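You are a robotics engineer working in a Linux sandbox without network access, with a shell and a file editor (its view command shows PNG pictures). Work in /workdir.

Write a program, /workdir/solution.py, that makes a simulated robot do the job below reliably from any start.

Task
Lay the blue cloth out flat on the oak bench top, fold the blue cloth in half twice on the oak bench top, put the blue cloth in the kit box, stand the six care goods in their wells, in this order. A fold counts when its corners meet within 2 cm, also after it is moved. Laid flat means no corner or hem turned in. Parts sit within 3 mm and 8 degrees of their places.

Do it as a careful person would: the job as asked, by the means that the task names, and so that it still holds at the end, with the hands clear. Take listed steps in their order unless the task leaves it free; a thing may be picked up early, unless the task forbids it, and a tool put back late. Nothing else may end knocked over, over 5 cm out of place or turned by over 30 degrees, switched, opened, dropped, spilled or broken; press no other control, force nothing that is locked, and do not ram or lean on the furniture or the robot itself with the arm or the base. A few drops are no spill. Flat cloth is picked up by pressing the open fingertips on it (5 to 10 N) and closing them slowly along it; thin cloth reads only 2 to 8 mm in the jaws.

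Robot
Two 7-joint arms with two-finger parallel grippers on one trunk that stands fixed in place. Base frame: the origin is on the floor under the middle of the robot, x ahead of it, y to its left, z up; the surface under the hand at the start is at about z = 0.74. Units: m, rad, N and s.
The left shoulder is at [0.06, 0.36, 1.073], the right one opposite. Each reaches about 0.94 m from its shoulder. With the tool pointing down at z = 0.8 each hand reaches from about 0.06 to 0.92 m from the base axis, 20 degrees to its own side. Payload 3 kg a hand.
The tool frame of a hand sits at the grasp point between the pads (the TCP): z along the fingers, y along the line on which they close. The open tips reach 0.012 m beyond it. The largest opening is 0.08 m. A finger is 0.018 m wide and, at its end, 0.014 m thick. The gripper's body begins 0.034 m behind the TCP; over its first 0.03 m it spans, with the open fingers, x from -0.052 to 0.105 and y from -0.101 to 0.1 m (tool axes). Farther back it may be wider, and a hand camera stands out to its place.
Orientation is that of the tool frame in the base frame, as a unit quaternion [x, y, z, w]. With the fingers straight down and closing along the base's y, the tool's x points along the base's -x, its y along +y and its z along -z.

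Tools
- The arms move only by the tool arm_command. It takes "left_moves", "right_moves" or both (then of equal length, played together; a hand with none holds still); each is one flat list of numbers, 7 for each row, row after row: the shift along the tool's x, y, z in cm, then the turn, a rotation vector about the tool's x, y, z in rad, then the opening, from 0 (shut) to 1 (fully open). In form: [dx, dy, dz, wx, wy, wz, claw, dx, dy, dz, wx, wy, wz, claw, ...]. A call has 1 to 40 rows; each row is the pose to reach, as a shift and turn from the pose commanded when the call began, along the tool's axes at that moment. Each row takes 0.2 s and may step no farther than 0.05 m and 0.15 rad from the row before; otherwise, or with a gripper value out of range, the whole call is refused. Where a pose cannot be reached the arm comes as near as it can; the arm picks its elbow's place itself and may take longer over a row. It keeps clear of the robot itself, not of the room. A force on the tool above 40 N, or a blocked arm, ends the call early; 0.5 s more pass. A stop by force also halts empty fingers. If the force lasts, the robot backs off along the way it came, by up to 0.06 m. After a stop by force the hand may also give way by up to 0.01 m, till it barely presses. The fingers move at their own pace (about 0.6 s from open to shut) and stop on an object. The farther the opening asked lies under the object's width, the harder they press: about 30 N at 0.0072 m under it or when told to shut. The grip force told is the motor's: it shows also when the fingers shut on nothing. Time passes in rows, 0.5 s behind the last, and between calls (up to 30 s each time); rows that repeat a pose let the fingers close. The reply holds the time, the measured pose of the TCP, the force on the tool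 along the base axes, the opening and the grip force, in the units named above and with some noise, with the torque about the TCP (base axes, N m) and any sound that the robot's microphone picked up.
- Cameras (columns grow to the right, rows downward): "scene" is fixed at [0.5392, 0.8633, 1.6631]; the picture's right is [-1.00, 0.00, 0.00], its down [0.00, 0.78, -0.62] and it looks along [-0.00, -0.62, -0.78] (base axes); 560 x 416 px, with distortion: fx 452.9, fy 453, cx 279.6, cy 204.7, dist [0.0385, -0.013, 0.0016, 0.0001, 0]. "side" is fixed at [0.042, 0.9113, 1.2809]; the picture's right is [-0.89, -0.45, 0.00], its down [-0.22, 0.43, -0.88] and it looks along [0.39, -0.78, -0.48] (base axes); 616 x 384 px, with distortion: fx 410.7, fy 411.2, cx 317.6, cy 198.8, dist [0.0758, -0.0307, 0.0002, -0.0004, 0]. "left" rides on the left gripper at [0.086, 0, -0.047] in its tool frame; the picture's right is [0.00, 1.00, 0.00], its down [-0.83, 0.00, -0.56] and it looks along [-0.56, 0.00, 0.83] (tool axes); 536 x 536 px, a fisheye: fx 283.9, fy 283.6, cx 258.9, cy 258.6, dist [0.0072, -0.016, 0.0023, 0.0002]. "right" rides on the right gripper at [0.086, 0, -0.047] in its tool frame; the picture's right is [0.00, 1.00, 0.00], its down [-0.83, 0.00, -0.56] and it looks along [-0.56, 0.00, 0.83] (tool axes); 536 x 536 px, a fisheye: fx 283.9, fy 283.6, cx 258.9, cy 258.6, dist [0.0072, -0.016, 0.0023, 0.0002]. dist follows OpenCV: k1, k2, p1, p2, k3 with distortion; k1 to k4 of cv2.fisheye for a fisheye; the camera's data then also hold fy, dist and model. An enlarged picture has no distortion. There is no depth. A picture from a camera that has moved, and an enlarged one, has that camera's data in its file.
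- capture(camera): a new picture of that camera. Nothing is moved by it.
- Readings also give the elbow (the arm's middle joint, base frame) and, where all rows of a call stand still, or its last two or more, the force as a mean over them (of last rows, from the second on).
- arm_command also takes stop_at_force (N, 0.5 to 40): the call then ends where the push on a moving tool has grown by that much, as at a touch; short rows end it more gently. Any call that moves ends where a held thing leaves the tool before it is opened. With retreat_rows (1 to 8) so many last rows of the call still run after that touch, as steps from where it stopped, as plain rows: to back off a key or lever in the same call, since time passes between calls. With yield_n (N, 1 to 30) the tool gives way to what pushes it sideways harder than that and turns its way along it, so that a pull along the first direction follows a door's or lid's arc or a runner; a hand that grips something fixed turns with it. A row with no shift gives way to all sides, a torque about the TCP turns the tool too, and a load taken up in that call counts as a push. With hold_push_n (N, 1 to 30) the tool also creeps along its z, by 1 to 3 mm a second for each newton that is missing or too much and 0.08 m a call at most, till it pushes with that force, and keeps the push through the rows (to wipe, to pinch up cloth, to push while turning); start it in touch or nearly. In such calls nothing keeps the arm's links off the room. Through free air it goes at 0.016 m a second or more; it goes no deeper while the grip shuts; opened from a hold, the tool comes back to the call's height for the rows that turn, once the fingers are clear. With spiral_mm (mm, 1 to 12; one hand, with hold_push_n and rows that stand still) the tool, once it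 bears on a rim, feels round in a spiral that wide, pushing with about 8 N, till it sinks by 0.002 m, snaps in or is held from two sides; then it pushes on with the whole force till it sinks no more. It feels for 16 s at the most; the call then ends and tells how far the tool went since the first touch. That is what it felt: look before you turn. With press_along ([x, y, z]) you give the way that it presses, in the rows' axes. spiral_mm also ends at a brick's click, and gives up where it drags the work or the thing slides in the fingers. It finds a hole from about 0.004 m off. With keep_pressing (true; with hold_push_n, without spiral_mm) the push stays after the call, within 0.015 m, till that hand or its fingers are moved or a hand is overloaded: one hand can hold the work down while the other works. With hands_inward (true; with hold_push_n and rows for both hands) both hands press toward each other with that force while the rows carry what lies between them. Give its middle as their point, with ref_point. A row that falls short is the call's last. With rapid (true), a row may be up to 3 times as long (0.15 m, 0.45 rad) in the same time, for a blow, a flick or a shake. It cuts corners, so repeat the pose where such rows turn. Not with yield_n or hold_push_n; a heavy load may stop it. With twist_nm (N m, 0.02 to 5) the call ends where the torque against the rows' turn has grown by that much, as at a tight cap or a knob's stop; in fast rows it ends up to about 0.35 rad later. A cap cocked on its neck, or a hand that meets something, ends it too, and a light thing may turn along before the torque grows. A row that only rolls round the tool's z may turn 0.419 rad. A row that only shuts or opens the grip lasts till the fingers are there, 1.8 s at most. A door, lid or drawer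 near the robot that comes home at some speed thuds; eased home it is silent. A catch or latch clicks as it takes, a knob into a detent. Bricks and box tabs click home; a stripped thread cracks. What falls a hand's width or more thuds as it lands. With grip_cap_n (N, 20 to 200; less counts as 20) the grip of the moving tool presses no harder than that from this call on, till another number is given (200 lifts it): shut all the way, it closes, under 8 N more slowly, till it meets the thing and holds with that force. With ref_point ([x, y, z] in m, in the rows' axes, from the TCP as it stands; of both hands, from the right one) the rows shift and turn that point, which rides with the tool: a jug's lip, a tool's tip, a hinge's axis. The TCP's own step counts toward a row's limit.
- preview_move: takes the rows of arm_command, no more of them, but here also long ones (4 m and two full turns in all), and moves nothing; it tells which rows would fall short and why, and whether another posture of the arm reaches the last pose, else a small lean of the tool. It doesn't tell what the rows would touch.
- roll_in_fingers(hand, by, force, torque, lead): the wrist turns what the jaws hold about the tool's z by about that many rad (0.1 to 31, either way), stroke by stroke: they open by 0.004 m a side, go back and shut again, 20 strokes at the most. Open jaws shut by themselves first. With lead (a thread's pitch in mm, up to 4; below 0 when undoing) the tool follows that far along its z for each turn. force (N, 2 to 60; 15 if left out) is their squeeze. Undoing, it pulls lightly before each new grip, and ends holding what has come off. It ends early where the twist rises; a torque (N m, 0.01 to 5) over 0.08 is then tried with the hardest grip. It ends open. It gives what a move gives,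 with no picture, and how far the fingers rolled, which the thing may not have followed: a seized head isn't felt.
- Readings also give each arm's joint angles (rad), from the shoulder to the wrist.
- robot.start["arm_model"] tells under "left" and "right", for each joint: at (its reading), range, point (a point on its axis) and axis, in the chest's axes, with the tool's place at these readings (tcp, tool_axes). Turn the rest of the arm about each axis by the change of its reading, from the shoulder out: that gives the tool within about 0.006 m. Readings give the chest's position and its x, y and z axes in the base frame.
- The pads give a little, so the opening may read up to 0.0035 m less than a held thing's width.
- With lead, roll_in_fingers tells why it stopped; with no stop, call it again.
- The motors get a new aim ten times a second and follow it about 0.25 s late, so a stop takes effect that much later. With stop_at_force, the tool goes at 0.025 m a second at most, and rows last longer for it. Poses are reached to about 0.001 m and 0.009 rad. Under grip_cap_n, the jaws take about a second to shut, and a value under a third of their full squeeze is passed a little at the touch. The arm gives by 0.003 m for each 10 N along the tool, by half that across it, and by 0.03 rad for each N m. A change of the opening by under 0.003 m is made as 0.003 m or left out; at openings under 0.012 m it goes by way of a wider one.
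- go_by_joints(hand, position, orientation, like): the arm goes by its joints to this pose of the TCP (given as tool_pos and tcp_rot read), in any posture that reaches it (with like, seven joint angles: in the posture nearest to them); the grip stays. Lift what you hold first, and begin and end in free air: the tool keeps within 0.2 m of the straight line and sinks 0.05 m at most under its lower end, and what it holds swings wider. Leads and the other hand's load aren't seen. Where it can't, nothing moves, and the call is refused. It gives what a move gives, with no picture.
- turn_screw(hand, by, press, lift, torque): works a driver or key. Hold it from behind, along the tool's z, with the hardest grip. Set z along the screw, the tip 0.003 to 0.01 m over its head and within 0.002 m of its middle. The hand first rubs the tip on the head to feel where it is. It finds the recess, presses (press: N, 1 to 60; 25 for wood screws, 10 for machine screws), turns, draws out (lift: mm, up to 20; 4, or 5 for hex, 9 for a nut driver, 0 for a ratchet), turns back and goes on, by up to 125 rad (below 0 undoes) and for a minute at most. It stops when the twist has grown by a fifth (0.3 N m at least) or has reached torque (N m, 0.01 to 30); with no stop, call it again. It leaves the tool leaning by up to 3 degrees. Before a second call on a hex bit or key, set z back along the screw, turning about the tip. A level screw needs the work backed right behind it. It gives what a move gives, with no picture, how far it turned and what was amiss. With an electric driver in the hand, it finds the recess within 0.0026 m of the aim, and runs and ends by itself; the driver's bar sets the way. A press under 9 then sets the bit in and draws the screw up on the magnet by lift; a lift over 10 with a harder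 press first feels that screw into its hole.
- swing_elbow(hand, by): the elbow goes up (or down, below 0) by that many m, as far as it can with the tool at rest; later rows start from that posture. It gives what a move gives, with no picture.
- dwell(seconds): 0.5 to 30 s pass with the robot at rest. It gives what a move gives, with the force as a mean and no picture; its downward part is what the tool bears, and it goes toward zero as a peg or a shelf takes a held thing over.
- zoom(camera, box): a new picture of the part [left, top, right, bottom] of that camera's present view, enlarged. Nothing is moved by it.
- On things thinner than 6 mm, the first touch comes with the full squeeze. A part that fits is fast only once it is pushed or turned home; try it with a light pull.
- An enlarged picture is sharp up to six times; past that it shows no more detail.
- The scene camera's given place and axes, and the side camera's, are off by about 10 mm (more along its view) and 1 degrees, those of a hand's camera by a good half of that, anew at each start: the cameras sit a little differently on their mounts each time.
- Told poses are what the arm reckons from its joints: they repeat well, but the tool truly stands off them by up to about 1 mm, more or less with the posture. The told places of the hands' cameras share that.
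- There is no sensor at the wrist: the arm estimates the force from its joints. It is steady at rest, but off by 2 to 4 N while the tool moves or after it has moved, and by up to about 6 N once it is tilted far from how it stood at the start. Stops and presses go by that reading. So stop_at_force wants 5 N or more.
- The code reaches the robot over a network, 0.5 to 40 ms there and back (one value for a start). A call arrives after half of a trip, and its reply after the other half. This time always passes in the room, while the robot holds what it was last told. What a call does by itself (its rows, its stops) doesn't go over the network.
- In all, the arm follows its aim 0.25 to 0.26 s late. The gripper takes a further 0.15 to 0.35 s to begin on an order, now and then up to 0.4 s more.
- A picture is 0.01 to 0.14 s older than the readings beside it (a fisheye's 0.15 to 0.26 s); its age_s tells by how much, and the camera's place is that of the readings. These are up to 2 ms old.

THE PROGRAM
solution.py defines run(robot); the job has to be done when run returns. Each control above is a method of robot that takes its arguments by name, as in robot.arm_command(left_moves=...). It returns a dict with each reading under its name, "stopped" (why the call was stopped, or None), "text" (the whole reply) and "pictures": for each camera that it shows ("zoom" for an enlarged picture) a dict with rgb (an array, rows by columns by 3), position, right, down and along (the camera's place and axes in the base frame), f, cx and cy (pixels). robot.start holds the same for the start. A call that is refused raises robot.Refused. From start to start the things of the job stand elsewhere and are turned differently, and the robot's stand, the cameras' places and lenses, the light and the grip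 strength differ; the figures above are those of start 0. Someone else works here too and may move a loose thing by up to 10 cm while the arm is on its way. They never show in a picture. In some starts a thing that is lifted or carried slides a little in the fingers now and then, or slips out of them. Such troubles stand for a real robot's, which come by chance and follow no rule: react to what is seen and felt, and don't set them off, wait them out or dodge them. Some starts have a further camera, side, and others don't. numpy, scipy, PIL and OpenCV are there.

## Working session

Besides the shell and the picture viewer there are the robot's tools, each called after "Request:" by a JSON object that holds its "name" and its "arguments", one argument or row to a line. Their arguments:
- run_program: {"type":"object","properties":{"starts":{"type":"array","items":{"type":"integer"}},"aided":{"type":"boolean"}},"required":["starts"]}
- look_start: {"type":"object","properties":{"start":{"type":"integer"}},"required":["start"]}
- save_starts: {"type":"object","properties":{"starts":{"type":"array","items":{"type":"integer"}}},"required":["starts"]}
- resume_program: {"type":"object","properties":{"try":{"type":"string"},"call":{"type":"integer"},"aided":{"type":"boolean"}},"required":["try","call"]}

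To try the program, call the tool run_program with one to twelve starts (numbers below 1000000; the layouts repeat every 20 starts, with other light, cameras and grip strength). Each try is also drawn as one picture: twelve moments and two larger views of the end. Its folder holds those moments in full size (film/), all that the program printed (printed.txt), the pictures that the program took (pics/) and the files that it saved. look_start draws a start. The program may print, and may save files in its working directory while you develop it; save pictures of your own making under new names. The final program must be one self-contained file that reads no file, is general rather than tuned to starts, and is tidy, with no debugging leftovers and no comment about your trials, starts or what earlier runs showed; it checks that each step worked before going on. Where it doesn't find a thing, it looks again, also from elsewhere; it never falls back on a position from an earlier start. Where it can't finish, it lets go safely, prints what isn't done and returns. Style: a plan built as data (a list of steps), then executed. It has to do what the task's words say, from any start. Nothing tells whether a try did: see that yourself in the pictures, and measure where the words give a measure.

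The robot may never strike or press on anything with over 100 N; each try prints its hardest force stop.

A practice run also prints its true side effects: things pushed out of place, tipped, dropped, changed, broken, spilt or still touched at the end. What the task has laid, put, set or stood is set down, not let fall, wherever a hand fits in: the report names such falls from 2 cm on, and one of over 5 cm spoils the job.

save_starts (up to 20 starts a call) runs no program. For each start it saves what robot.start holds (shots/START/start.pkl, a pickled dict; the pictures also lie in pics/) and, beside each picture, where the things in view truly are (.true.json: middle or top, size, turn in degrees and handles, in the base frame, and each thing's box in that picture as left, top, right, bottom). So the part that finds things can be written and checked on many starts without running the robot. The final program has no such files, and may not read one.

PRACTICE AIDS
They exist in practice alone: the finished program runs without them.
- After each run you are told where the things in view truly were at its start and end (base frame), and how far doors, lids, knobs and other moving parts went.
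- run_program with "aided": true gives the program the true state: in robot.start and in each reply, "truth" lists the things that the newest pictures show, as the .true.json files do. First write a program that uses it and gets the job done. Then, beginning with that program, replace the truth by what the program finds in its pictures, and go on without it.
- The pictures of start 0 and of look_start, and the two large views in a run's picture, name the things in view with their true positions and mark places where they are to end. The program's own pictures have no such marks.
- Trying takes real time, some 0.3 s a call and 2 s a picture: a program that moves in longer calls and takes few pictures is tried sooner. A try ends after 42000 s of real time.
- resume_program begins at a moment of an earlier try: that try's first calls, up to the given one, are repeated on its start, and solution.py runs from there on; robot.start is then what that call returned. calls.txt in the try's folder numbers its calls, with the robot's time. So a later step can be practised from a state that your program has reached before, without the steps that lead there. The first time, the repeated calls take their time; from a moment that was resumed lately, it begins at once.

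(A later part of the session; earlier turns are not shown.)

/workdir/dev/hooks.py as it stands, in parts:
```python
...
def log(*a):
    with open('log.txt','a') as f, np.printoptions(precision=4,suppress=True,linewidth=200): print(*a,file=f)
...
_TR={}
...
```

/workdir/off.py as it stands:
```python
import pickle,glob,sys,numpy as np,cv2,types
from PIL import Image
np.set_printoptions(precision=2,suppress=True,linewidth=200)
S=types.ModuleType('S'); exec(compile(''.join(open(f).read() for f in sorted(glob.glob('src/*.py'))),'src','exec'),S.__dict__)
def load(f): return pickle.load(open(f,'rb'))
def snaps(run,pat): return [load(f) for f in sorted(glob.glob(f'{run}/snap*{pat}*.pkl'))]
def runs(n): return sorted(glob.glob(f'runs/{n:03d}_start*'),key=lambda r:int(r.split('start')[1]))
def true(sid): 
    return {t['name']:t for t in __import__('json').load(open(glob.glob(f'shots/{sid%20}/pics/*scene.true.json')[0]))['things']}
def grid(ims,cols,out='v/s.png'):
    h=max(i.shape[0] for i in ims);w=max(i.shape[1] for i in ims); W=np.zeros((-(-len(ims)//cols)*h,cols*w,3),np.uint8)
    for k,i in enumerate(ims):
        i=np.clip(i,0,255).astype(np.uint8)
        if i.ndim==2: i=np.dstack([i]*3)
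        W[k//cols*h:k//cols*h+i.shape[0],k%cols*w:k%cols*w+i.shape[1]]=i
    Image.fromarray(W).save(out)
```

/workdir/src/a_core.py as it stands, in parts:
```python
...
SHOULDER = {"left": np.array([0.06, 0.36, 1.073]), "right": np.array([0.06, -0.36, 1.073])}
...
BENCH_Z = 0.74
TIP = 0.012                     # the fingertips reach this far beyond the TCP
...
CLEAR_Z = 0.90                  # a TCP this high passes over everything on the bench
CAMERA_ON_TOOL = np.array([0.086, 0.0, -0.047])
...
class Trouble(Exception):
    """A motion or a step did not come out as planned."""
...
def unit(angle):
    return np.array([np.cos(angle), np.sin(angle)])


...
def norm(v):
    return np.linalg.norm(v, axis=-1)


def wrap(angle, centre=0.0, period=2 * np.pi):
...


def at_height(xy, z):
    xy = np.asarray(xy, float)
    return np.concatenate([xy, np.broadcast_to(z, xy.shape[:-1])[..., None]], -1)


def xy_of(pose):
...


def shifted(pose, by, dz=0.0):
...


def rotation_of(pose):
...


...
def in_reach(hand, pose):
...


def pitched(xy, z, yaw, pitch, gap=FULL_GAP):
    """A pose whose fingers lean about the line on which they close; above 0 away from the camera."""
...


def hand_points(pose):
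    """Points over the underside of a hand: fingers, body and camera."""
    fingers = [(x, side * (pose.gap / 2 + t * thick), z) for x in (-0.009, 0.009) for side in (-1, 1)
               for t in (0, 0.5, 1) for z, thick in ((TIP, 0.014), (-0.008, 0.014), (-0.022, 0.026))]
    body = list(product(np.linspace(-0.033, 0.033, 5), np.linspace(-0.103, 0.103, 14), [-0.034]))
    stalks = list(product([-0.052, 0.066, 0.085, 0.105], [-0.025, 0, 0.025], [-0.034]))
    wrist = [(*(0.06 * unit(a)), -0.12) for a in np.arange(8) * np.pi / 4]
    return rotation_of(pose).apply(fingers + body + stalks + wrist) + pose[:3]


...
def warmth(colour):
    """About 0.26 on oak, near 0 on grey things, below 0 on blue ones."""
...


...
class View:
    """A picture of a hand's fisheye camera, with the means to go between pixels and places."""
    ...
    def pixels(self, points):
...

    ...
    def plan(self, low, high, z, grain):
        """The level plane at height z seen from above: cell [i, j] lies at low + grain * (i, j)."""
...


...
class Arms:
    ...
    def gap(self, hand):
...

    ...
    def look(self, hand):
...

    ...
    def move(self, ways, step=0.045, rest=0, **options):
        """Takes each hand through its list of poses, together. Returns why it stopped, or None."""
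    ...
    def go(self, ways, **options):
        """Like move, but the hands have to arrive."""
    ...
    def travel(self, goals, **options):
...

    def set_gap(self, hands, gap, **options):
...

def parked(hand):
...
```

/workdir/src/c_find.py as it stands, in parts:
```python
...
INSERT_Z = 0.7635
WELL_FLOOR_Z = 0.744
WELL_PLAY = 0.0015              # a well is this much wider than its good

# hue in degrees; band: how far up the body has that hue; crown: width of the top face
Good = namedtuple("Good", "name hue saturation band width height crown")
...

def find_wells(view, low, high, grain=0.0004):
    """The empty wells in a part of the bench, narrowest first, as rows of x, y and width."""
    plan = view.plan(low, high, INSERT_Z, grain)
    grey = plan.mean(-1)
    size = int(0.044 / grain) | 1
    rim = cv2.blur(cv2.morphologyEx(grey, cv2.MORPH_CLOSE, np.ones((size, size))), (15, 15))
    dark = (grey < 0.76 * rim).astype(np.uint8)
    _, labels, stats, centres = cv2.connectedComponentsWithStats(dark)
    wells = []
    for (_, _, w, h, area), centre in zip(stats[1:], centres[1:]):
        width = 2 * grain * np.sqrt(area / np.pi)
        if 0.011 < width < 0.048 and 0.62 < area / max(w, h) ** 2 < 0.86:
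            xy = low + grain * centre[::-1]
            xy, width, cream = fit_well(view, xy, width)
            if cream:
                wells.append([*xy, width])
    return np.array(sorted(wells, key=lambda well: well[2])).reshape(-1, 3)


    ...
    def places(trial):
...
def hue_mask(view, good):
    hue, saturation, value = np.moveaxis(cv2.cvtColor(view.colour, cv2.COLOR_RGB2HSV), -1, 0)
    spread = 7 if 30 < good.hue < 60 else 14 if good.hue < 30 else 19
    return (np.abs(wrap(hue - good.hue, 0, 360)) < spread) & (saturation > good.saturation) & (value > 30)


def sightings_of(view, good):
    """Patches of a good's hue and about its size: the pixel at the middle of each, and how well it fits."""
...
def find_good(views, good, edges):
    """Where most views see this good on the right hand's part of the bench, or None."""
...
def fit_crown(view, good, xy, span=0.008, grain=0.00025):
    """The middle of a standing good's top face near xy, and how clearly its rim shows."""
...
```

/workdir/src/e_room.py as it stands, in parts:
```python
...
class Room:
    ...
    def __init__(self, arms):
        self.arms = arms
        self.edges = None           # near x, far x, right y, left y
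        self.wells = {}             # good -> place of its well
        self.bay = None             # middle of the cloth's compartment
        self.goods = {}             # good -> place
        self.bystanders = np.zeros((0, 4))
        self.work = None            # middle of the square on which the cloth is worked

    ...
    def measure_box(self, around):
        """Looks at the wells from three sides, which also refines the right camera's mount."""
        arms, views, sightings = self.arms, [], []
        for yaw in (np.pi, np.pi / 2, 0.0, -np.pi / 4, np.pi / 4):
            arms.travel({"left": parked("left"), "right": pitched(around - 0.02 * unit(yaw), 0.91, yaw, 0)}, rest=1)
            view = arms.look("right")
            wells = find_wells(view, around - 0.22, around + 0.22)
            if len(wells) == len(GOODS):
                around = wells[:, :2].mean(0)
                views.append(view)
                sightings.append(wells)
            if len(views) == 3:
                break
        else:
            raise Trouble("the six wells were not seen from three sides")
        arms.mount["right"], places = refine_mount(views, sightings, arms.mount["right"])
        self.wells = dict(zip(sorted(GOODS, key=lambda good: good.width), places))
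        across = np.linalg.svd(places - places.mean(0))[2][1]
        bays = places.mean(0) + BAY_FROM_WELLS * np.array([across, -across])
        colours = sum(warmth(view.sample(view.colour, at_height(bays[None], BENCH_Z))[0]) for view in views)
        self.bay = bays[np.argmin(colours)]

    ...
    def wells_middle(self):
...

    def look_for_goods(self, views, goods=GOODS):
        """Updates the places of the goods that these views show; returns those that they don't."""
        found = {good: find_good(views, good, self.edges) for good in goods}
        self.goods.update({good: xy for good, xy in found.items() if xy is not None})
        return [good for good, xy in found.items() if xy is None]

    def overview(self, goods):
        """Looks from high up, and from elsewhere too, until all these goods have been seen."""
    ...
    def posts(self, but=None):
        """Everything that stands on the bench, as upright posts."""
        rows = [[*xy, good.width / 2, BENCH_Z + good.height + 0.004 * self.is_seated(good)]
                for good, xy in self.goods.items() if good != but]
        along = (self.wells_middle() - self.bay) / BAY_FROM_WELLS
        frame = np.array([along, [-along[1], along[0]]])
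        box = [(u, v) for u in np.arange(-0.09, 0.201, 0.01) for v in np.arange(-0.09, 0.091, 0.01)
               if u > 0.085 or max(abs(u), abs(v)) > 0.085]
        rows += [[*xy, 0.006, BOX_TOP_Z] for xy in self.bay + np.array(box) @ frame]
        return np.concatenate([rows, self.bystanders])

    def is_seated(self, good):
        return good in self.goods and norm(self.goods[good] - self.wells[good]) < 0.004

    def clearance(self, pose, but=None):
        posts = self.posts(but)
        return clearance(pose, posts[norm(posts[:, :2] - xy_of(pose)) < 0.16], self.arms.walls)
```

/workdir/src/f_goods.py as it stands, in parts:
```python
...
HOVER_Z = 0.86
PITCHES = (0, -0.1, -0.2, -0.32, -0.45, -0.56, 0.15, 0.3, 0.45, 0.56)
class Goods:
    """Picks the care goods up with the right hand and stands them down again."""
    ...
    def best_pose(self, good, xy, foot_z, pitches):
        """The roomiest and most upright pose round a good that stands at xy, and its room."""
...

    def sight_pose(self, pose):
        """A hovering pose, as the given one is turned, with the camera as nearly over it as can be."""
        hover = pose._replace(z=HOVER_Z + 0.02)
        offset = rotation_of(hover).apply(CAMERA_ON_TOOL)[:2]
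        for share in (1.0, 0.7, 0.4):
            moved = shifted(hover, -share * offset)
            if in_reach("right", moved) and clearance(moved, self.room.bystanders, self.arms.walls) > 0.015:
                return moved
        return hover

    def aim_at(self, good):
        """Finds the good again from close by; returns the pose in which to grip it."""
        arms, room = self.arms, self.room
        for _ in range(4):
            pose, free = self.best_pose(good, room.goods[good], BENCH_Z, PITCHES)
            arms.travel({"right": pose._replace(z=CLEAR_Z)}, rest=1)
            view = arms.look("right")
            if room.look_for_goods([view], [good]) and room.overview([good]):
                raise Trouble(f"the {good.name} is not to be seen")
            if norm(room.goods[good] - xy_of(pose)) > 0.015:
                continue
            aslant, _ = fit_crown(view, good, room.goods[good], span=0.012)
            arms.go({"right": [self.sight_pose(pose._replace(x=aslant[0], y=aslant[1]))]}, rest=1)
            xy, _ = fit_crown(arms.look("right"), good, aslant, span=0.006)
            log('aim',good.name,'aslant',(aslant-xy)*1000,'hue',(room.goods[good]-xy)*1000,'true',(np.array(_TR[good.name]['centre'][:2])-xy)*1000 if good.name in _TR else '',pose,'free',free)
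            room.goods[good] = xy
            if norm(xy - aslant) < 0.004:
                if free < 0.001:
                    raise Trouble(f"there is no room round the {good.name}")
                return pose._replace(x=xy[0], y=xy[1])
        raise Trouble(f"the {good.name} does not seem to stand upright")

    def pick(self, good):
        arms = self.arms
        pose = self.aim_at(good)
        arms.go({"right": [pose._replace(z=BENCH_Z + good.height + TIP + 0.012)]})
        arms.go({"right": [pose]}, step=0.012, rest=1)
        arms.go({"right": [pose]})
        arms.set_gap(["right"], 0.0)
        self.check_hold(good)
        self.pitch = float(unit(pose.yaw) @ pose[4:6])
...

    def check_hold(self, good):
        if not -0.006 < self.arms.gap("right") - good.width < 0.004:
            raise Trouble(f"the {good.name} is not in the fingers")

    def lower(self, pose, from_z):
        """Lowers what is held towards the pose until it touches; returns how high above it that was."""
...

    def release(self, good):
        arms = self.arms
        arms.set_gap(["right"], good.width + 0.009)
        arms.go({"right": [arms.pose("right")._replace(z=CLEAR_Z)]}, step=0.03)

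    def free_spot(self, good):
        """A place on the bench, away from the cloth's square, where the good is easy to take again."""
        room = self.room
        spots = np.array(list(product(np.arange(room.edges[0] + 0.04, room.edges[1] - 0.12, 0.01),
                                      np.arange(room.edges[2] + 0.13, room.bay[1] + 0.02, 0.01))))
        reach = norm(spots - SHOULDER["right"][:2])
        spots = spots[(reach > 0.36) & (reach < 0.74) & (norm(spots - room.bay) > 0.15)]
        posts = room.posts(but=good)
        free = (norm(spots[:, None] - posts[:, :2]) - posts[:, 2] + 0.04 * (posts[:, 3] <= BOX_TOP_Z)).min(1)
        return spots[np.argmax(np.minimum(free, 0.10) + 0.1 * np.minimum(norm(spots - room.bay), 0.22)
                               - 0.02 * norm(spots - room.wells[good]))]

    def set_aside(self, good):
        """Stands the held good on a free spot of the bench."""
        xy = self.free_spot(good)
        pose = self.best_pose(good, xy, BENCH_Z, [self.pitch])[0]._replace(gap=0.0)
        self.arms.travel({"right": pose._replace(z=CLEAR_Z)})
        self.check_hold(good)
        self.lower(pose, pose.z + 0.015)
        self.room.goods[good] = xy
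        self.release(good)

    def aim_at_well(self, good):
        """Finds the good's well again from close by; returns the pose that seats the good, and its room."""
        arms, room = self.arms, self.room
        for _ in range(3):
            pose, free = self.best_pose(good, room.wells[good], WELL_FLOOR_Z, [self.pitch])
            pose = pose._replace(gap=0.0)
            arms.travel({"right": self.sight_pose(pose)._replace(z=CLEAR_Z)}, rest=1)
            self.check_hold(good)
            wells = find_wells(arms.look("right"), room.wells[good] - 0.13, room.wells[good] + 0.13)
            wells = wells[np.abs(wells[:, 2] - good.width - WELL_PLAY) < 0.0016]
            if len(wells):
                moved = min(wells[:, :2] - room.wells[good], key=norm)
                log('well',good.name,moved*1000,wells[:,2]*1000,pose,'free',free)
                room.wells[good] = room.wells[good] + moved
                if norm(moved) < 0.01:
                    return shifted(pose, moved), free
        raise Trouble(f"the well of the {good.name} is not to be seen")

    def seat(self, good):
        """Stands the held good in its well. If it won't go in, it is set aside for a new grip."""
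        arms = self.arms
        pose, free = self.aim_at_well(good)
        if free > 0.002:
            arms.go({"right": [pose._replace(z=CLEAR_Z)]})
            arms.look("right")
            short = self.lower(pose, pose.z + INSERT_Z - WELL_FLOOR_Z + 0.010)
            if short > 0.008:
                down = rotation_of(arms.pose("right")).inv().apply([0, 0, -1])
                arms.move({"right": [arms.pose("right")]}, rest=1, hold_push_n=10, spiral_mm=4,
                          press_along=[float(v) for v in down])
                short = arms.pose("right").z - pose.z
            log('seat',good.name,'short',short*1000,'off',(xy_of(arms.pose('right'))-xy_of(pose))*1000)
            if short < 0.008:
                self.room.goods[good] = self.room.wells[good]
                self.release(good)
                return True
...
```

View /workdir/v/s.png

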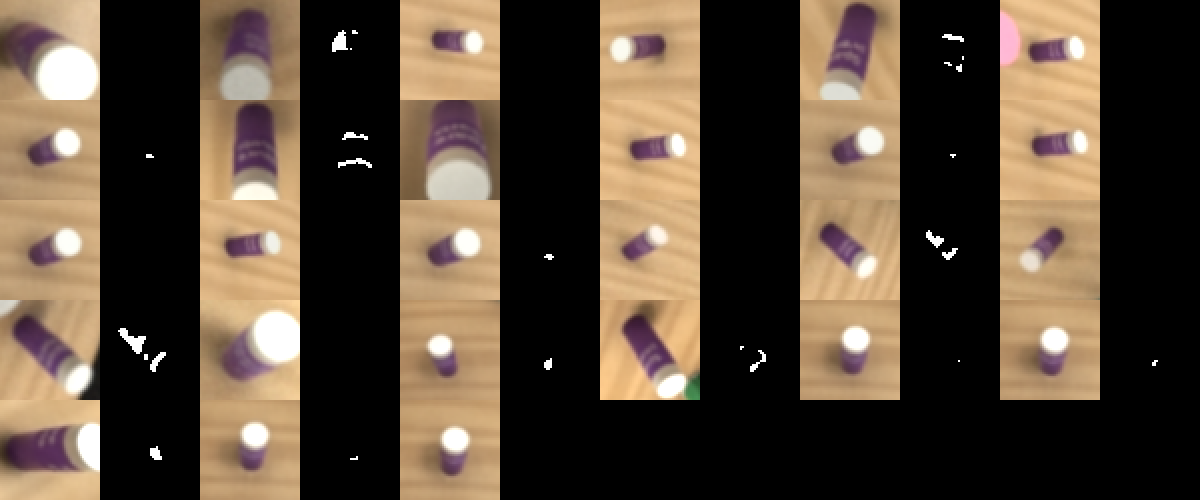

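```bash
cd /workdir; python3 - <<'E'
s=open('src/c_find.py').read()
a=s.index('# hue in degrees'); b=s.index('def find_wells')
s=s[:a]+'''# hues in degrees; band: how far up the body has those hues; crown: width of the top face
Good = namedtuple("Good", "name hues saturation band width height crown")
GOODS = [
    Good("pink polish jar", (327, 357), 0.22, 0.042, 0.038, 0.042, 0.038),
    Good("green silk reel", (119, 157), 0.30, 0.042, 0.025, 0.046, 0.025),
    Good("purple pearl vial", (265, 325), 0.25, 0.038, 0.016, 0.050, 0.016),
    Good("yellow wax stick", (42, 56), 0.62, 0.042, 0.020, 0.056, 0.020),
    Good("red dusting brush", (-8, 20), 0.55, 0.030, 0.014, 0.057, 0.011),
    Good("teal wash bottle", (159, 197), 0.30, 0.054, 0.031, 0.070, 0.020),
]


'''+s[b:]
s=s.replace('''    spread = 7 if 30 < good.hue < 60 else 14 if good.hue < 30 else 19
    return (np.abs(wrap(hue - good.hue, 0, 360)) < spread) & (saturation > good.saturation) & (value > 30)
''','''    low, high = good.hues
    return ((hue - low) % 360 < high - low) & (saturation > good.saturation) & (value > 30)
''')
open('src/c_find.py','w').write(s)
E
cat > t9.py <<'E'
from off import *
from collections import defaultdict
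G={g.name:g for g in S.GOODS}; miss=defaultdict(lambda:[0,0]); false=defaultdict(int); M=load('mounts6.pkl')
for r in runs(7)+runs(6):
    sid=int(r.split('start')[1]); T=true(sid); B=np.array(T['oak bench top']['top'][:2])
    for d in snaps(r,'_right')[1:]:
        if d['st']['right_gripper_force']>5 or 'dist' not in d['pic'] or len(d['pic']['dist'])!=4: continue
        v=S.View(d['pic'],d['mount'] if '007' in r else M[sid]['right']); tr={t['name']:t for t in d['truth']}
        for g in S.GOODS:
            t=tr.get(g.name); P=[(v.places(p,.74+g.band/2),f) for p,f in S.sightings_of(v,g)]
            P=[(p,f) for p,f in P if (abs(p-B)<[.35,.6]).all() and S.norm(p-S.SHOULDER['right'][:2])<.9]
            if not t: continue
            c=np.array(t['centre'])
            for p,f in P:
                if S.norm(p-c[:2])>.04: false[g.name]+=1; print('false',r,g.name,p,f,c)
            if t['tilt']==0 and abs(c[2]-g.height/2-.74)<.002:
                uv=v.pixels(c); off=S.norm((c-v.origin)[:2])/(v.origin[2]-.76)
                if uv[1]>330 or uv[1]<30 or abs(uv[0]-260)>200: continue
                k=(g.name,int(off*5)); miss[k][1]+=1; miss[k][0]+=not any(S.norm(p-c[:2])<.025 for p,f in P)
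for g in G: print(g,false[g],[(k[1],tuple(miss[k])) for k in sorted(miss) if k[0]==g])
E
python3 t9.py | tail -30
```

```text
false runs/007_start9 green silk reel [ 0.36 -0.25] 0.2002797458108392 [ 0.32 -0.29  0.76]
false runs/007_start9 green silk reel [ 0.37 -0.24] 0.22686450112776502 [ 0.32 -0.29  0.76]
false runs/007_start9 green silk reel [ 0.36 -0.23] 0.3188039987548791 [ 0.32 -0.29  0.76]
false runs/007_start9 green silk reel [ 0.36 -0.24] 0.31440514167874173 [ 0.56 -0.44  0.77]
false runs/007_start9 green silk reel [ 0.35 -0.24] 0.23427410513899394 [ 0.56 -0.44  0.77]
false runs/007_start12 green silk reel [0.64 0.08] 0.34562875166220347 [ 0.55 -0.1   0.76]
false runs/007_start12 green silk reel [ 0.57 -0.34] 0.20900643939388677 [ 0.71 -0.44  0.76]
false runs/007_start16 green silk reel [ 0.4  -0.28] 0.24001532510728676 [ 0.38 -0.63  0.76]
false runs/007_start16 green silk reel [ 0.39 -0.28] 0.29093855622266956 [ 0.38 -0.63  0.76]
false runs/007_start16 green silk reel [ 0.4  -0.28] 0.2416651269709176 [ 0.56 -0.54  0.77]
false runs/007_start16 green silk reel [ 0.4  -0.28] 0.21562521564062292 [ 0.56 -0.54  0.77]
false runs/007_start16 green silk reel [ 0.39 -0.28] 0.22951027854004016 [ 0.56 -0.54  0.77]
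false runs/007_start16 green silk reel [ 0.4  -0.28] 0.26207910165059567 [ 0.56 -0.54  0.77]
false runs/007_start16 green silk reel [ 0.39 -0.28] 0.2690063171412058 [ 0.56 -0.54  0.77]
false runs/007_start16 green silk reel [ 0.39 -0.28] 0.22144788525487907 [ 0.56 -0.54  0.77]
false runs/007_start16 green silk reel [ 0.4  -0.28] 0.21572408449583697 [ 0.56 -0.54  0.77]
false runs/006_start0 green silk reel [ 0.47 -0.15] 0.2519861843746404 [ 0.48 -0.51  0.76]
false runs/006_start0 green silk reel [ 0.47 -0.16] 0.2190492251252409 [ 0.48 -0.51  0.76]
false runs/006_start0 green silk reel [ 0.48 -0.15] 0.2459989905947486 [ 0.48 -0.51  0.76]
false runs/006_start1 green silk reel [ 0.5  -0.28] 0.23751208215675912 [ 0.42 -0.28  0.76]
false runs/006_start11 green silk reel [ 0.34 -0.28] 0.269381647955426 [ 0.38 -0.65  0.76]
false runs/006_start12 green silk reel [0.64 0.08] 0.2890454276925037 [ 0.55 -0.1   0.76]
false runs/006_start12 green silk reel [0.64 0.08] 0.26258042827518757 [ 0.55 -0.1   0.76]
false runs/006_start17 green silk reel [ 0.39 -0.19] 0.2225640028253081 [ 0.39 -0.44  0.76]
pink polish jar 3 [(0, (0, 12)), (1, (0, 16)), (2, (0, 34)), (3, (0, 16)), (4, (0, 9)), (5, (0, 4)), (6, (0, 2))]
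green silk reel 51 [(0, (9, 9)), (1, (0, 20)), (2, (0, 34)), (3, (0, 20)), (4, (0, 15)), (5, (0, 3)), (6, (0, 1)), (7, (0, 1))]
purple pearl vial 0 [(0, (12, 12)), (1, (3, 23)), (2, (0, 33)), (3, (0, 26)), (4, (0, 5)), (5, (0, 4)), (8, (0, 1))]
yellow wax stick 0 [(0, (21, 21)), (1, (5, 21)), (2, (4, 73)), (3, (2, 21)), (4, (0, 6)), (5, (0, 3)), (6, (0, 1)), (7, (0, 1))]
red dusting brush 0 [(0, (21, 23)), (1, (0, 32)), (2, (0, 84)), (3, (0, 35)), (4, (0, 15)), (5, (0, 4))]
teal wash bottle 1 [(0, (0, 49)), (1, (0, 42)), (2, (0, 95)), (3, (0, 33)), (4, (0, 15)), (5, (0, 3)), (6, (0, 1)), (7, (0, 1))]
```

```bash
cd /workdir; sed -i 's/(119, 157)/(100, 146)/; s/(159, 197)/(153, 200)/' src/c_find.py; python3 t9.py | tail -22
```

```text
false runs/007_start4 pink polish jar [ 0.42 -0.08] 0.7053913380742934 [ 0.45 -0.11  0.76]
false runs/007_start6 pink polish jar [ 0.36 -0.08] 0.3333354858336361 [ 0.37 -0.12  0.76]
false runs/007_start6 green silk reel [ 0.63 -0.44] 0.9381952414583792 [ 0.59 -0.45  0.79]
false runs/007_start6 green silk reel [ 0.63 -0.47] 0.9098924614817039 [ 0.59 -0.45  0.79]
false runs/007_start6 green silk reel [ 0.63 -0.46] 0.9156906077655252 [ 0.59 -0.45  0.79]
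false runs/007_start8 teal wash bottle [0.25 0.11] 0.3389211506859591 [0.27 0.07 0.78]
false runs/007_start9 pink polish jar [ 0.42 -0.08] 0.3171811695971569 [ 0.43 -0.12  0.76]
pink polish jar 3 [(0, (0, 12)), (1, (0, 16)), (2, (0, 34)), (3, (0, 16)), (4, (0, 9)), (5, (0, 4)), (6, (0, 2))]
green silk reel 3 [(0, (8, 9)), (1, (0, 20)), (2, (0, 34)), (3, (0, 20)), (4, (0, 15)), (5, (0, 3)), (6, (0, 1)), (7, (0, 1))]
purple pearl vial 0 [(0, (12, 12)), (1, (3, 23)), (2, (0, 33)), (3, (0, 26)), (4, (0, 5)), (5, (0, 4)), (8, (0, 1))]
yellow wax stick 0 [(0, (21, 21)), (1, (5, 21)), (2, (4, 73)), (3, (2, 21)), (4, (0, 6)), (5, (0, 3)), (6, (0, 1)), (7, (0, 1))]
red dusting brush 0 [(0, (21, 23)), (1, (0, 32)), (2, (0, 84)), (3, (0, 35)), (4, (0, 15)), (5, (0, 4))]
teal wash bottle 1 [(0, (0, 49)), (1, (0, 42)), (2, (0, 95)), (3, (0, 33)), (4, (0, 15)), (5, (0, 3)), (6, (0, 1)), (7, (0, 1))]
```

```bash
cd /workdir; python3 - <<'E'
s=open('src/a_core.py').read()
s=s.replace('''def at_height(xy, z):''','''def turned(v, angle):
    return np.asarray(v) @ np.array([unit(angle), unit(angle + np.pi / 2)])


def at_height(xy, z):''')
open('src/a_core.py','w').write(s)

s=open('src/e_room.py').read()
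s=s.replace('''        self.goods = {}             # good -> place
''','''        self.goods = {}             # good -> place
        self.seated = set()
''')
s=s.replace('''        for yaw in (np.pi, np.pi / 2, 0.0, -np.pi / 4, np.pi / 4):
            arms.travel({"left": parked("left"), "right": pitched(around - 0.02 * unit(yaw), 0.91, yaw, 0)}, rest=1)
''','''        for yaw, back in ((np.pi, 0.0), (np.pi / 2, 0.0), (0.0, 0.0), (0.0, 0.07), (np.pi / 4, 0.02), (2.3, 0.04)):
            arms.travel({"left": parked("left"), "right": pitched(around - back * unit(yaw), 0.91, yaw, 0)}, rest=1)
''')
s=s.replace('if len(views) == 3:','if len(views) == 4:').replace('from three sides','from several sides')
s=s.replace('''    def look_for_goods(self''','''    def follow_box(self, view):
        """Moves the box, as remembered, onto the empty wells in this view. Returns how far, or None."""
        seen = find_wells(view, self.wells_middle() - 0.2, self.wells_middle() + 0.2)
        empty = [good for good in GOODS if good not in self.seated]
        known = np.array([self.wells[good] for good in empty]).reshape(-1, 2)
        alike = np.abs(seen[:, 2:] - [good.width + WELL_PLAY for good in empty]) < 0.003
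        options = []
        for (i, k), turn in product(np.argwhere(alike), np.arange(-0.6, 0.61, 0.02)):
            moved = turned(known - known[k], turn) + seen[i, :2]
            near = alike * np.maximum(0.005 - norm(seen[:, None, :2] - moved), 0)
            options.append((near.sum() - 0.01 * norm(moved - known).mean(), turn, np.argwhere(near > 0).tolist()))
        if not options:
            return None
        _, turn, pairs = max(options)
        now, before = (places[index, :2] for places, index in zip((seen, known), np.transpose(pairs)))

        def follow(xy):
            return turned(xy - before.mean(0), turn) + now.mean(0)

        self.bay = follow(self.bay)
        self.wells = {good: follow(xy) for good, xy in self.wells.items()}
        self.wells.update({empty[k]: seen[i, :2] for i, k in pairs})
        self.goods.update({good: self.wells[good] for good in self.seated})
        return norm(now - before).max()

    def look_for_goods(self''')
s=s.replace('0.004 * self.is_seated(good)','0.004 * (good in self.seated)')
a=s.index('    def is_seated'); b=s.index('    def clearance')
s=s[:a]+s[b:]
open('src/e_room.py','w').write(s)

s=open('src/f_goods.py').read()
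a=s.index('    def sight_pose'); b=s.index('    def check_hold')
s=s[:a]+'''    def sight_pose(self, pose):
        """A hovering pose, as the given one is turned, with the camera as nearly over it as can be."""
        hover = pose._replace(z=HOVER_Z + 0.02)
        ahead = 0.13 * np.tan(max(pitch_of(pose) - 0.1, 0.0))
        offset = rotation_of(hover).apply(CAMERA_ON_TOOL)[:2] + ahead * unit(pose.yaw)
        for share in (1.0, 0.7, 0.4):
            moved = shifted(hover, -share * offset)
            if in_reach("right", moved) and clearance(moved, self.room.bystanders, self.arms.walls) > 0.015:
                return moved
        return hover

    def sees_at(self, good, xy, within):
        found = find_good([self.arms.look("right")], good, self.room.edges)
        return found is not None and norm(found - xy) < within

    def aim_at(self, good):
        """Finds the good again from close by; returns the pose in which to grip it."""
        arms, room = self.arms, self.room
        for _ in range(3):
            pose, free = self.best_pose(good, room.goods[good], BENCH_Z, PITCHES)
            arms.travel({"right": pose._replace(z=CLEAR_Z)}, rest=1)
            view = arms.look("right")
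            if room.look_for_goods([view], [good]) and room.overview([good]):
                raise Trouble(f"the {good.name} is not to be seen")
            if norm(room.goods[good] - xy_of(pose)) > 0.015:
                continue
            aslant, _ = fit_crown(view, good, room.goods[good], span=0.012)
            arms.go({"right": [self.sight_pose(pose._replace(x=aslant[0], y=aslant[1]))]}, rest=1)
            xy, score = fit_crown(arms.look("right"), good, aslant, span=0.009)
            log('aim',good.name,'aslant',(aslant-xy)*1000,'hue',(room.goods[good]-xy)*1000,'true',(np.array(_TR[good.name]['centre'][:2])-xy)*1000 if good.name in _TR else '',np.array(pose[3:6]),'free',free,'score',score)
            room.goods[good] = xy
            if free < 0.001:
                raise Trouble(f"there is no room round the {good.name}")
            pose = pose._replace(x=xy[0], y=xy[1])
            arms.go({"right": [pose._replace(z=BENCH_Z + good.height + TIP + 0.012)]}, rest=1)
            if self.sees_at(good, xy, 0.012):
                return pose
        raise Trouble(f"the {good.name} was not where it had been seen")

    def pick(self, good):
        arms = self.arms
        pose = self.aim_at(good)
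        arms.go({"right": [pose]}, step=0.012, rest=1)
        arms.set_gap(["right"], 0.0)
        self.pitch = pitch_of(pose)
        self.check_hold(good)
        arms.go({"right": [arms.pose("right")._replace(z=CLEAR_Z)]}, step=0.03)
        self.check_hold(good)

    def holds(self, good):
        return self.arms.asked_gap["right"] == 0 and -0.006 < self.arms.gap("right") - good.width < 0.004

'''+s[b:]
s=s.replace('''        if not -0.006 < self.arms.gap("right") - good.width < 0.004:
''','''        if not self.holds(good):
''')
a=s.index('    def release'); b=s.index('    def free_spot')
s=s[:a]+'''    def release(self, good):
        """Lets go and rises. Returns whether the good stayed behind; if not, the jaws are shut on it again."""
        arms = self.arms
        pose = arms.pose("right")._replace(gap=good.width + 0.016)
        if self.room.clearance(pose, but=good) < 0.003:
            pose = pose._replace(gap=good.width + 0.009)
        arms.set_gap(["right"], pose.gap)
        arms.go({"right": [pose._replace(z=CLEAR_Z)]}, step=0.03)
        self.room.goods[good] = xy_of(pose)
        if self.sees_at(good, xy_of(pose), 0.025):
            return True
        arms.set_gap(["right"], 0.0)
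        return not self.holds(good)

'''+s[b:]
s=s.replace('''        self.room.goods[good] = xy
        self.release(good)

''','''        if not self.release(good):
            raise Trouble(f"the {good.name} did not leave the fingers")

''')
a=s.index('    def aim_at_well')
s=s[:a]+'''    def aim_at_well(self, good):
        """Finds the good's well again from close by; returns the pose that seats the good, and its room."""
        arms, room = self.arms, self.room
        for attempt in range(4):
            pose, free = self.best_pose(good, room.wells[good], WELL_FLOOR_Z, [self.pitch])
            pose = pose._replace(gap=0.0)
            arms.travel({"right": self.sight_pose(pose)._replace(z=CLEAR_Z + 0.08 * (attempt % 2))}, rest=1)
            self.check_hold(good)
            moved = room.follow_box(arms.look("right"))
            log('well',good.name,moved,np.array(pose[3:6]),'free',free)
            if moved is not None and moved < 0.01 and attempt % 2 == 0:
                return shifted(pose, room.wells[good] - xy_of(pose)), free
        raise Trouble(f"the well of the {good.name} is not to be seen")

    def seat(self, good):
        """Stands the held good in its well."""
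        arms = self.arms
        pose, free = self.aim_at_well(good)
        if free < 0.002:
            raise Trouble(f"there is no room round the well of the {good.name}")
        arms.go({"right": [pose._replace(z=CLEAR_Z)]})
        arms.look("right")
        short = self.lower(pose, pose.z + INSERT_Z - WELL_FLOOR_Z + 0.014)
        if short > 0.008:
            down = rotation_of(arms.pose("right")).inv().apply([0, 0, -1])
            arms.move({"right": [arms.pose("right")]}, rest=1, hold_push_n=10, spiral_mm=4,
                      press_along=[float(v) for v in down])
            short = arms.pose("right").z - pose.z
        log('seat',good.name,'short',short*1000,'off',(xy_of(arms.pose('right'))-xy_of(pose))*1000)
        if short > 0.012:
            raise Trouble(f"the {good.name} did not go into its well")
        if not self.release(good):
            raise Trouble(f"the {good.name} did not leave the fingers")
        self.room.seated.add(good)
'''
open('src/f_goods.py','w').write(s)
s=open('src/a_core.py').read()
s=s.replace('''def hand_points(pose):''','''def pitch_of(pose):
    return float(unit(pose.yaw) @ pose[4:6])


def hand_points(pose):''')
open('src/a_core.py','w').write(s)
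E
cat > dev/goods_test.py <<'E'
def goods_test(a,room):
    G=Goods(a,room)
    def attempt(g,f):
        for k in range(3):
            try:
                TAG[0]=g.name.split()[0]
                if not G.holds(g):
                    log('missing',room.overview([x for x in GOODS if x not in room.seated]))
                    G.pick(g)
                f(g); return
            except Trouble as e:
                log('TROUBLE',e); a.look('right')
                try:
                    if G.holds(g): G.set_aside(g)
                    else: a.move({'right':[a.pose('right')._replace(z=CLEAR_Z)]})
                except Trouble as e: log('TROUBLE2',e)
    for g in GOODS: attempt(g,G.seat)
    TAG[0]='end'; room.overview([])
    for g in GOODS: t=_TR[g.name]; log('END',g.name,t['centre'],t.get('tilt'),room.wells[g])
E
cat kin.py | head -60; python3 - <<'E'
import pickle; d=pickle.load(open('/workdir/shots/0/start.pkl','rb')); print(d['arm_model']['left'])
E
```

```text
import numpy as np,pickle
from scipy.spatial.transform import Rotation as Rot
from scipy.optimize import least_squares
st=pickle.load(open('shots/0/start.pkl','rb')); M=st['arm_model']; CH=np.array([0,0,1.073])
def fk(h,q):
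    m=M[h]; R=np.eye(3); t=np.zeros(3); pts=[]
    for a,p,q0,qi in zip(m['axis'],m['point'],m['at'],q):
        pts.append(R@np.array(p)+t+CH)
        r=Rot.from_rotvec(np.array(a)/np.linalg.norm(a)*(qi-q0)).as_matrix()
        t=t+R@(np.array(p)-r@np.array(p)); R=R@r
    return R@np.array(m['tcp'])+t+CH, Rot.from_matrix(R@np.array(m['tool_axes']).T), pts
def down(yaw=0., pitch=0., roll=0.):
    return Rot.from_euler('z',yaw)*Rot.from_euler('y',-pitch)*Rot.from_euler('x',roll)*Rot.from_quat([0,1,0,0])
def ik(h,p,R,q0=None):
    m=M[h]; lo,hi=np.array(m['range']).T; q0=np.array(m['at']) if q0 is None else q0
    def f(q):
        P,Q,_=fk(h,q); return np.r_[(P-p)*10,(Q*R.inv()).as_rotvec()*2,(q-q0)*.01,q[2]*.02]
    r=least_squares(f,np.clip(q0,lo+.01,hi-.01),bounds=(lo,hi)); P,Q,pts=fk(h,r.x)
    return r.x,np.linalg.norm(P-p),(Q*R.inv()).magnitude(),pts
if __name__=='__main__':
    np.set_printoptions(precision=2,suppress=True)
    for pitch in(0,.3,.5,.7,.9):
        for r in np.arange(.74,1.,.01):
            q,e,a,_=ik('right',np.array([.06+r,-.36,.755]),down(0,pitch))
            if e>.001 or q[3]<.55: print('pitch',pitch,'reach',round(r-.01,2),q);break
    for z in(.98,1.1,1.25,1.4):
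      for r in(.65,.72,.8):
        for pitch in(1.2,1.57):
            q,e,a,pts=ik('right',np.array([.06+r,-.36,z]),down(0,pitch)); print(z,r,pitch,q,round(e,3),round(a,2),pts[3])
{'at': [0.12566, 0.19635, 0.09355, 1.82736, -0.02059, 1.11858, 0.22672], 'range': [[-2.86234, 2.86234], [-1.72788, 1.72788], [-2.86234, 2.86234], [0.10472, 3.03687], [-2.86234, 2.86234], [-0.57596, 3.12414], [-3.64774, 2.07694]], 'point': [[0.06, 0.36, 0.0], [0.06, 0.36, 0.0], [0.1212, 0.3523, 0.3099], [0.2001, 0.3345, 0.2939], [0.5722, 0.2506, 0.2003], [0.5722, 0.2506, 0.2003], [0.658, 0.2309, 0.0934]], 'axis': [[0.0, 0.0, -1.0], [0.1254, 0.9921, 0.0], [-0.1936, 0.0245, -0.9808], [0.2157, 0.9763, -0.0182], [-0.8766, 0.2018, 0.4368], [0.2245, 0.9745, 0.0003], [-0.0003, -0.0003, 1.0]], 'slides': [False, False, False, False, False, False, False], 'tcp': [0.6581, 0.2309, -0.0066], 'tool_axes': [[-1.0, -0.0003, -0.0003], [-0.0003, 1.0, 0.0003], [0.0003, 0.0003, -1.0]]}
```

```bash
cd /workdir; ls runs/005_start0 runs/005_start2 | tr '\n' ' '; cat > t10.py <<'E'
from off import *
ims=[]
for r in runs(5):
    for tag in('tail1','tail2','tri','flat'):
        fs=sorted(glob.glob(f'{r}/snap*_{tag}_*.pkl'))
        if not fs: ims.append(np.zeros((10,10,3))); continue
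        d=load(fs[0]); v=S.View(d['pic']); c=np.array(d['cloth']['centre'][:2]); lo=c-.21; g=.42/200
        im=v.plan(lo,lo+.42,.744,g)[:200,:200].copy()
        for k,p in enumerate(d['cloth']['own_corners']):
            q=((np.array(p[:2])-lo)/g)[::-1].astype(int); cv2.circle(im,tuple(map(int,q)),3,[(255,0,0),(0,255,0),(255,255,0),(255,0,255)][k],1)
        ims.append(im[::-1,::-1])
grid(ims,8)
E
python3 t10.py
```

```text
runs/005_start0: calls.txt film film.png log.txt pics printed.txt snap01_tail1_left.pkl snap02_pinch_left.pkl snap03_tail2_right.pkl snap04_pinch_right.pkl snap05_tail2_right.pkl snap06_pinch_right.pkl snap07_tail2_right.pkl snap08_pinch_right.pkl solution.py  runs/005_start2: calls.txt film film.png log.txt pics printed.txt snap01_tail1_left.pkl snap02_pinch_left.pkl snap03_tail1_left.pkl snap04_pinch_left.pkl snap05_tail1_left.pkl snap06_pinch_left.pkl solution.py 
```

View /workdir/v/s.png

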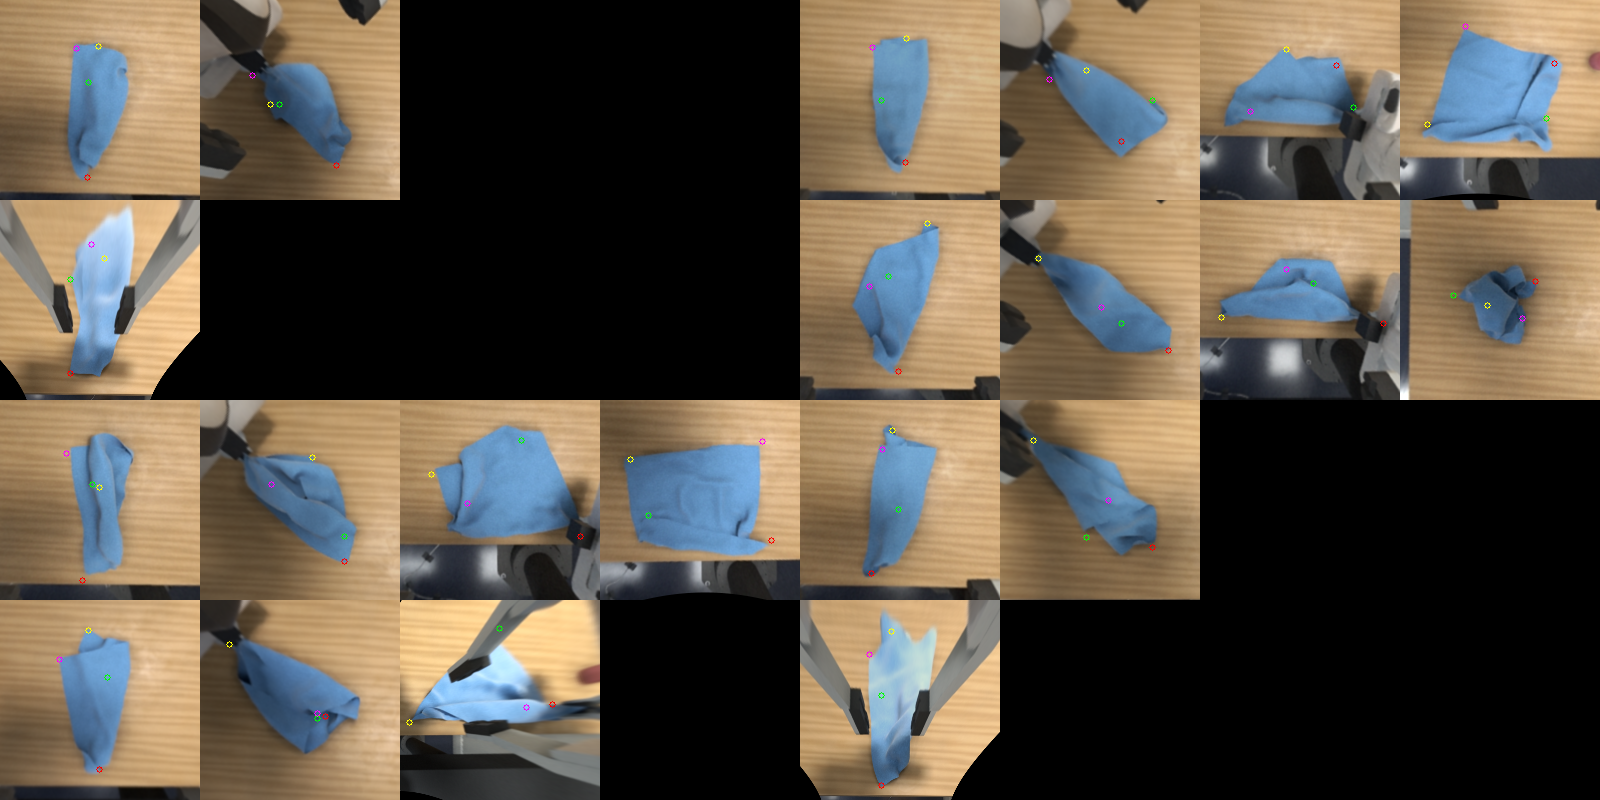

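```bash
cd /workdir; cat > t10.py <<'E'
from off import *
ims=[]; M=load('mounts6.pkl')
for r in runs(6):
    sid=int(r.split('start')[1])
    d=snaps(r,'near2_left')[0]; v=S.View(d['pic'],M[sid]['left']); c=np.array(d['cloth']['centre'][:2]); lo=c-.14; g=.28/330
    im=v.plan(lo,lo+.28,.746,g)[:330,:330].copy()
    for k,p in enumerate(d['cloth']['own_corners']):
        p=v.places(v.pixels(p),.746)
        q=((np.array(p[:2])-lo)/g)[::-1].astype(int); cv2.circle(im,tuple(map(int,q)),5,[(255,0,0),(0,255,0),(255,255,0),(255,0,255)][k],1)
    m=S.warmth(im)<-.1; print(sid,np.median(im[m],0),np.percentile(S.warmth(im[m]),[10,50,90]))
    ims.append(im[::-1,::-1])
grid(ims,4)
E
python3 t10.py
```

```text
0 [ 85.37 122.63 158.86] [-0.34 -0.29 -0.2 ]
1 [ 87.97 120.6  151.04] [-0.31 -0.27 -0.19]
2 [ 86.56 120.29 157.17] [-0.33 -0.29 -0.21]
3 [ 79.51 113.55 148.63] [-0.33 -0.29 -0.21]
5 [ 85.05 122.01 154.91] [-0.31 -0.28 -0.2 ]
7 [ 92.55 132.13 165.94] [-0.31 -0.28 -0.21]
8 [ 82.61 113.54 146.31] [-0.32 -0.28 -0.2 ]
11 [ 93.65 130.42 164.57] [-0.3  -0.27 -0.2 ]
12 [ 86.22 121.53 152.35] [-0.33 -0.29 -0.21]
15 [ 81.62 115.95 144.38] [-0.3  -0.28 -0.2 ]
16 [ 91.63 128.78 169.25] [-0.33 -0.3  -0.22]
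17 [ 89.47 126.17 161.94] [-0.35 -0.3  -0.22]
```

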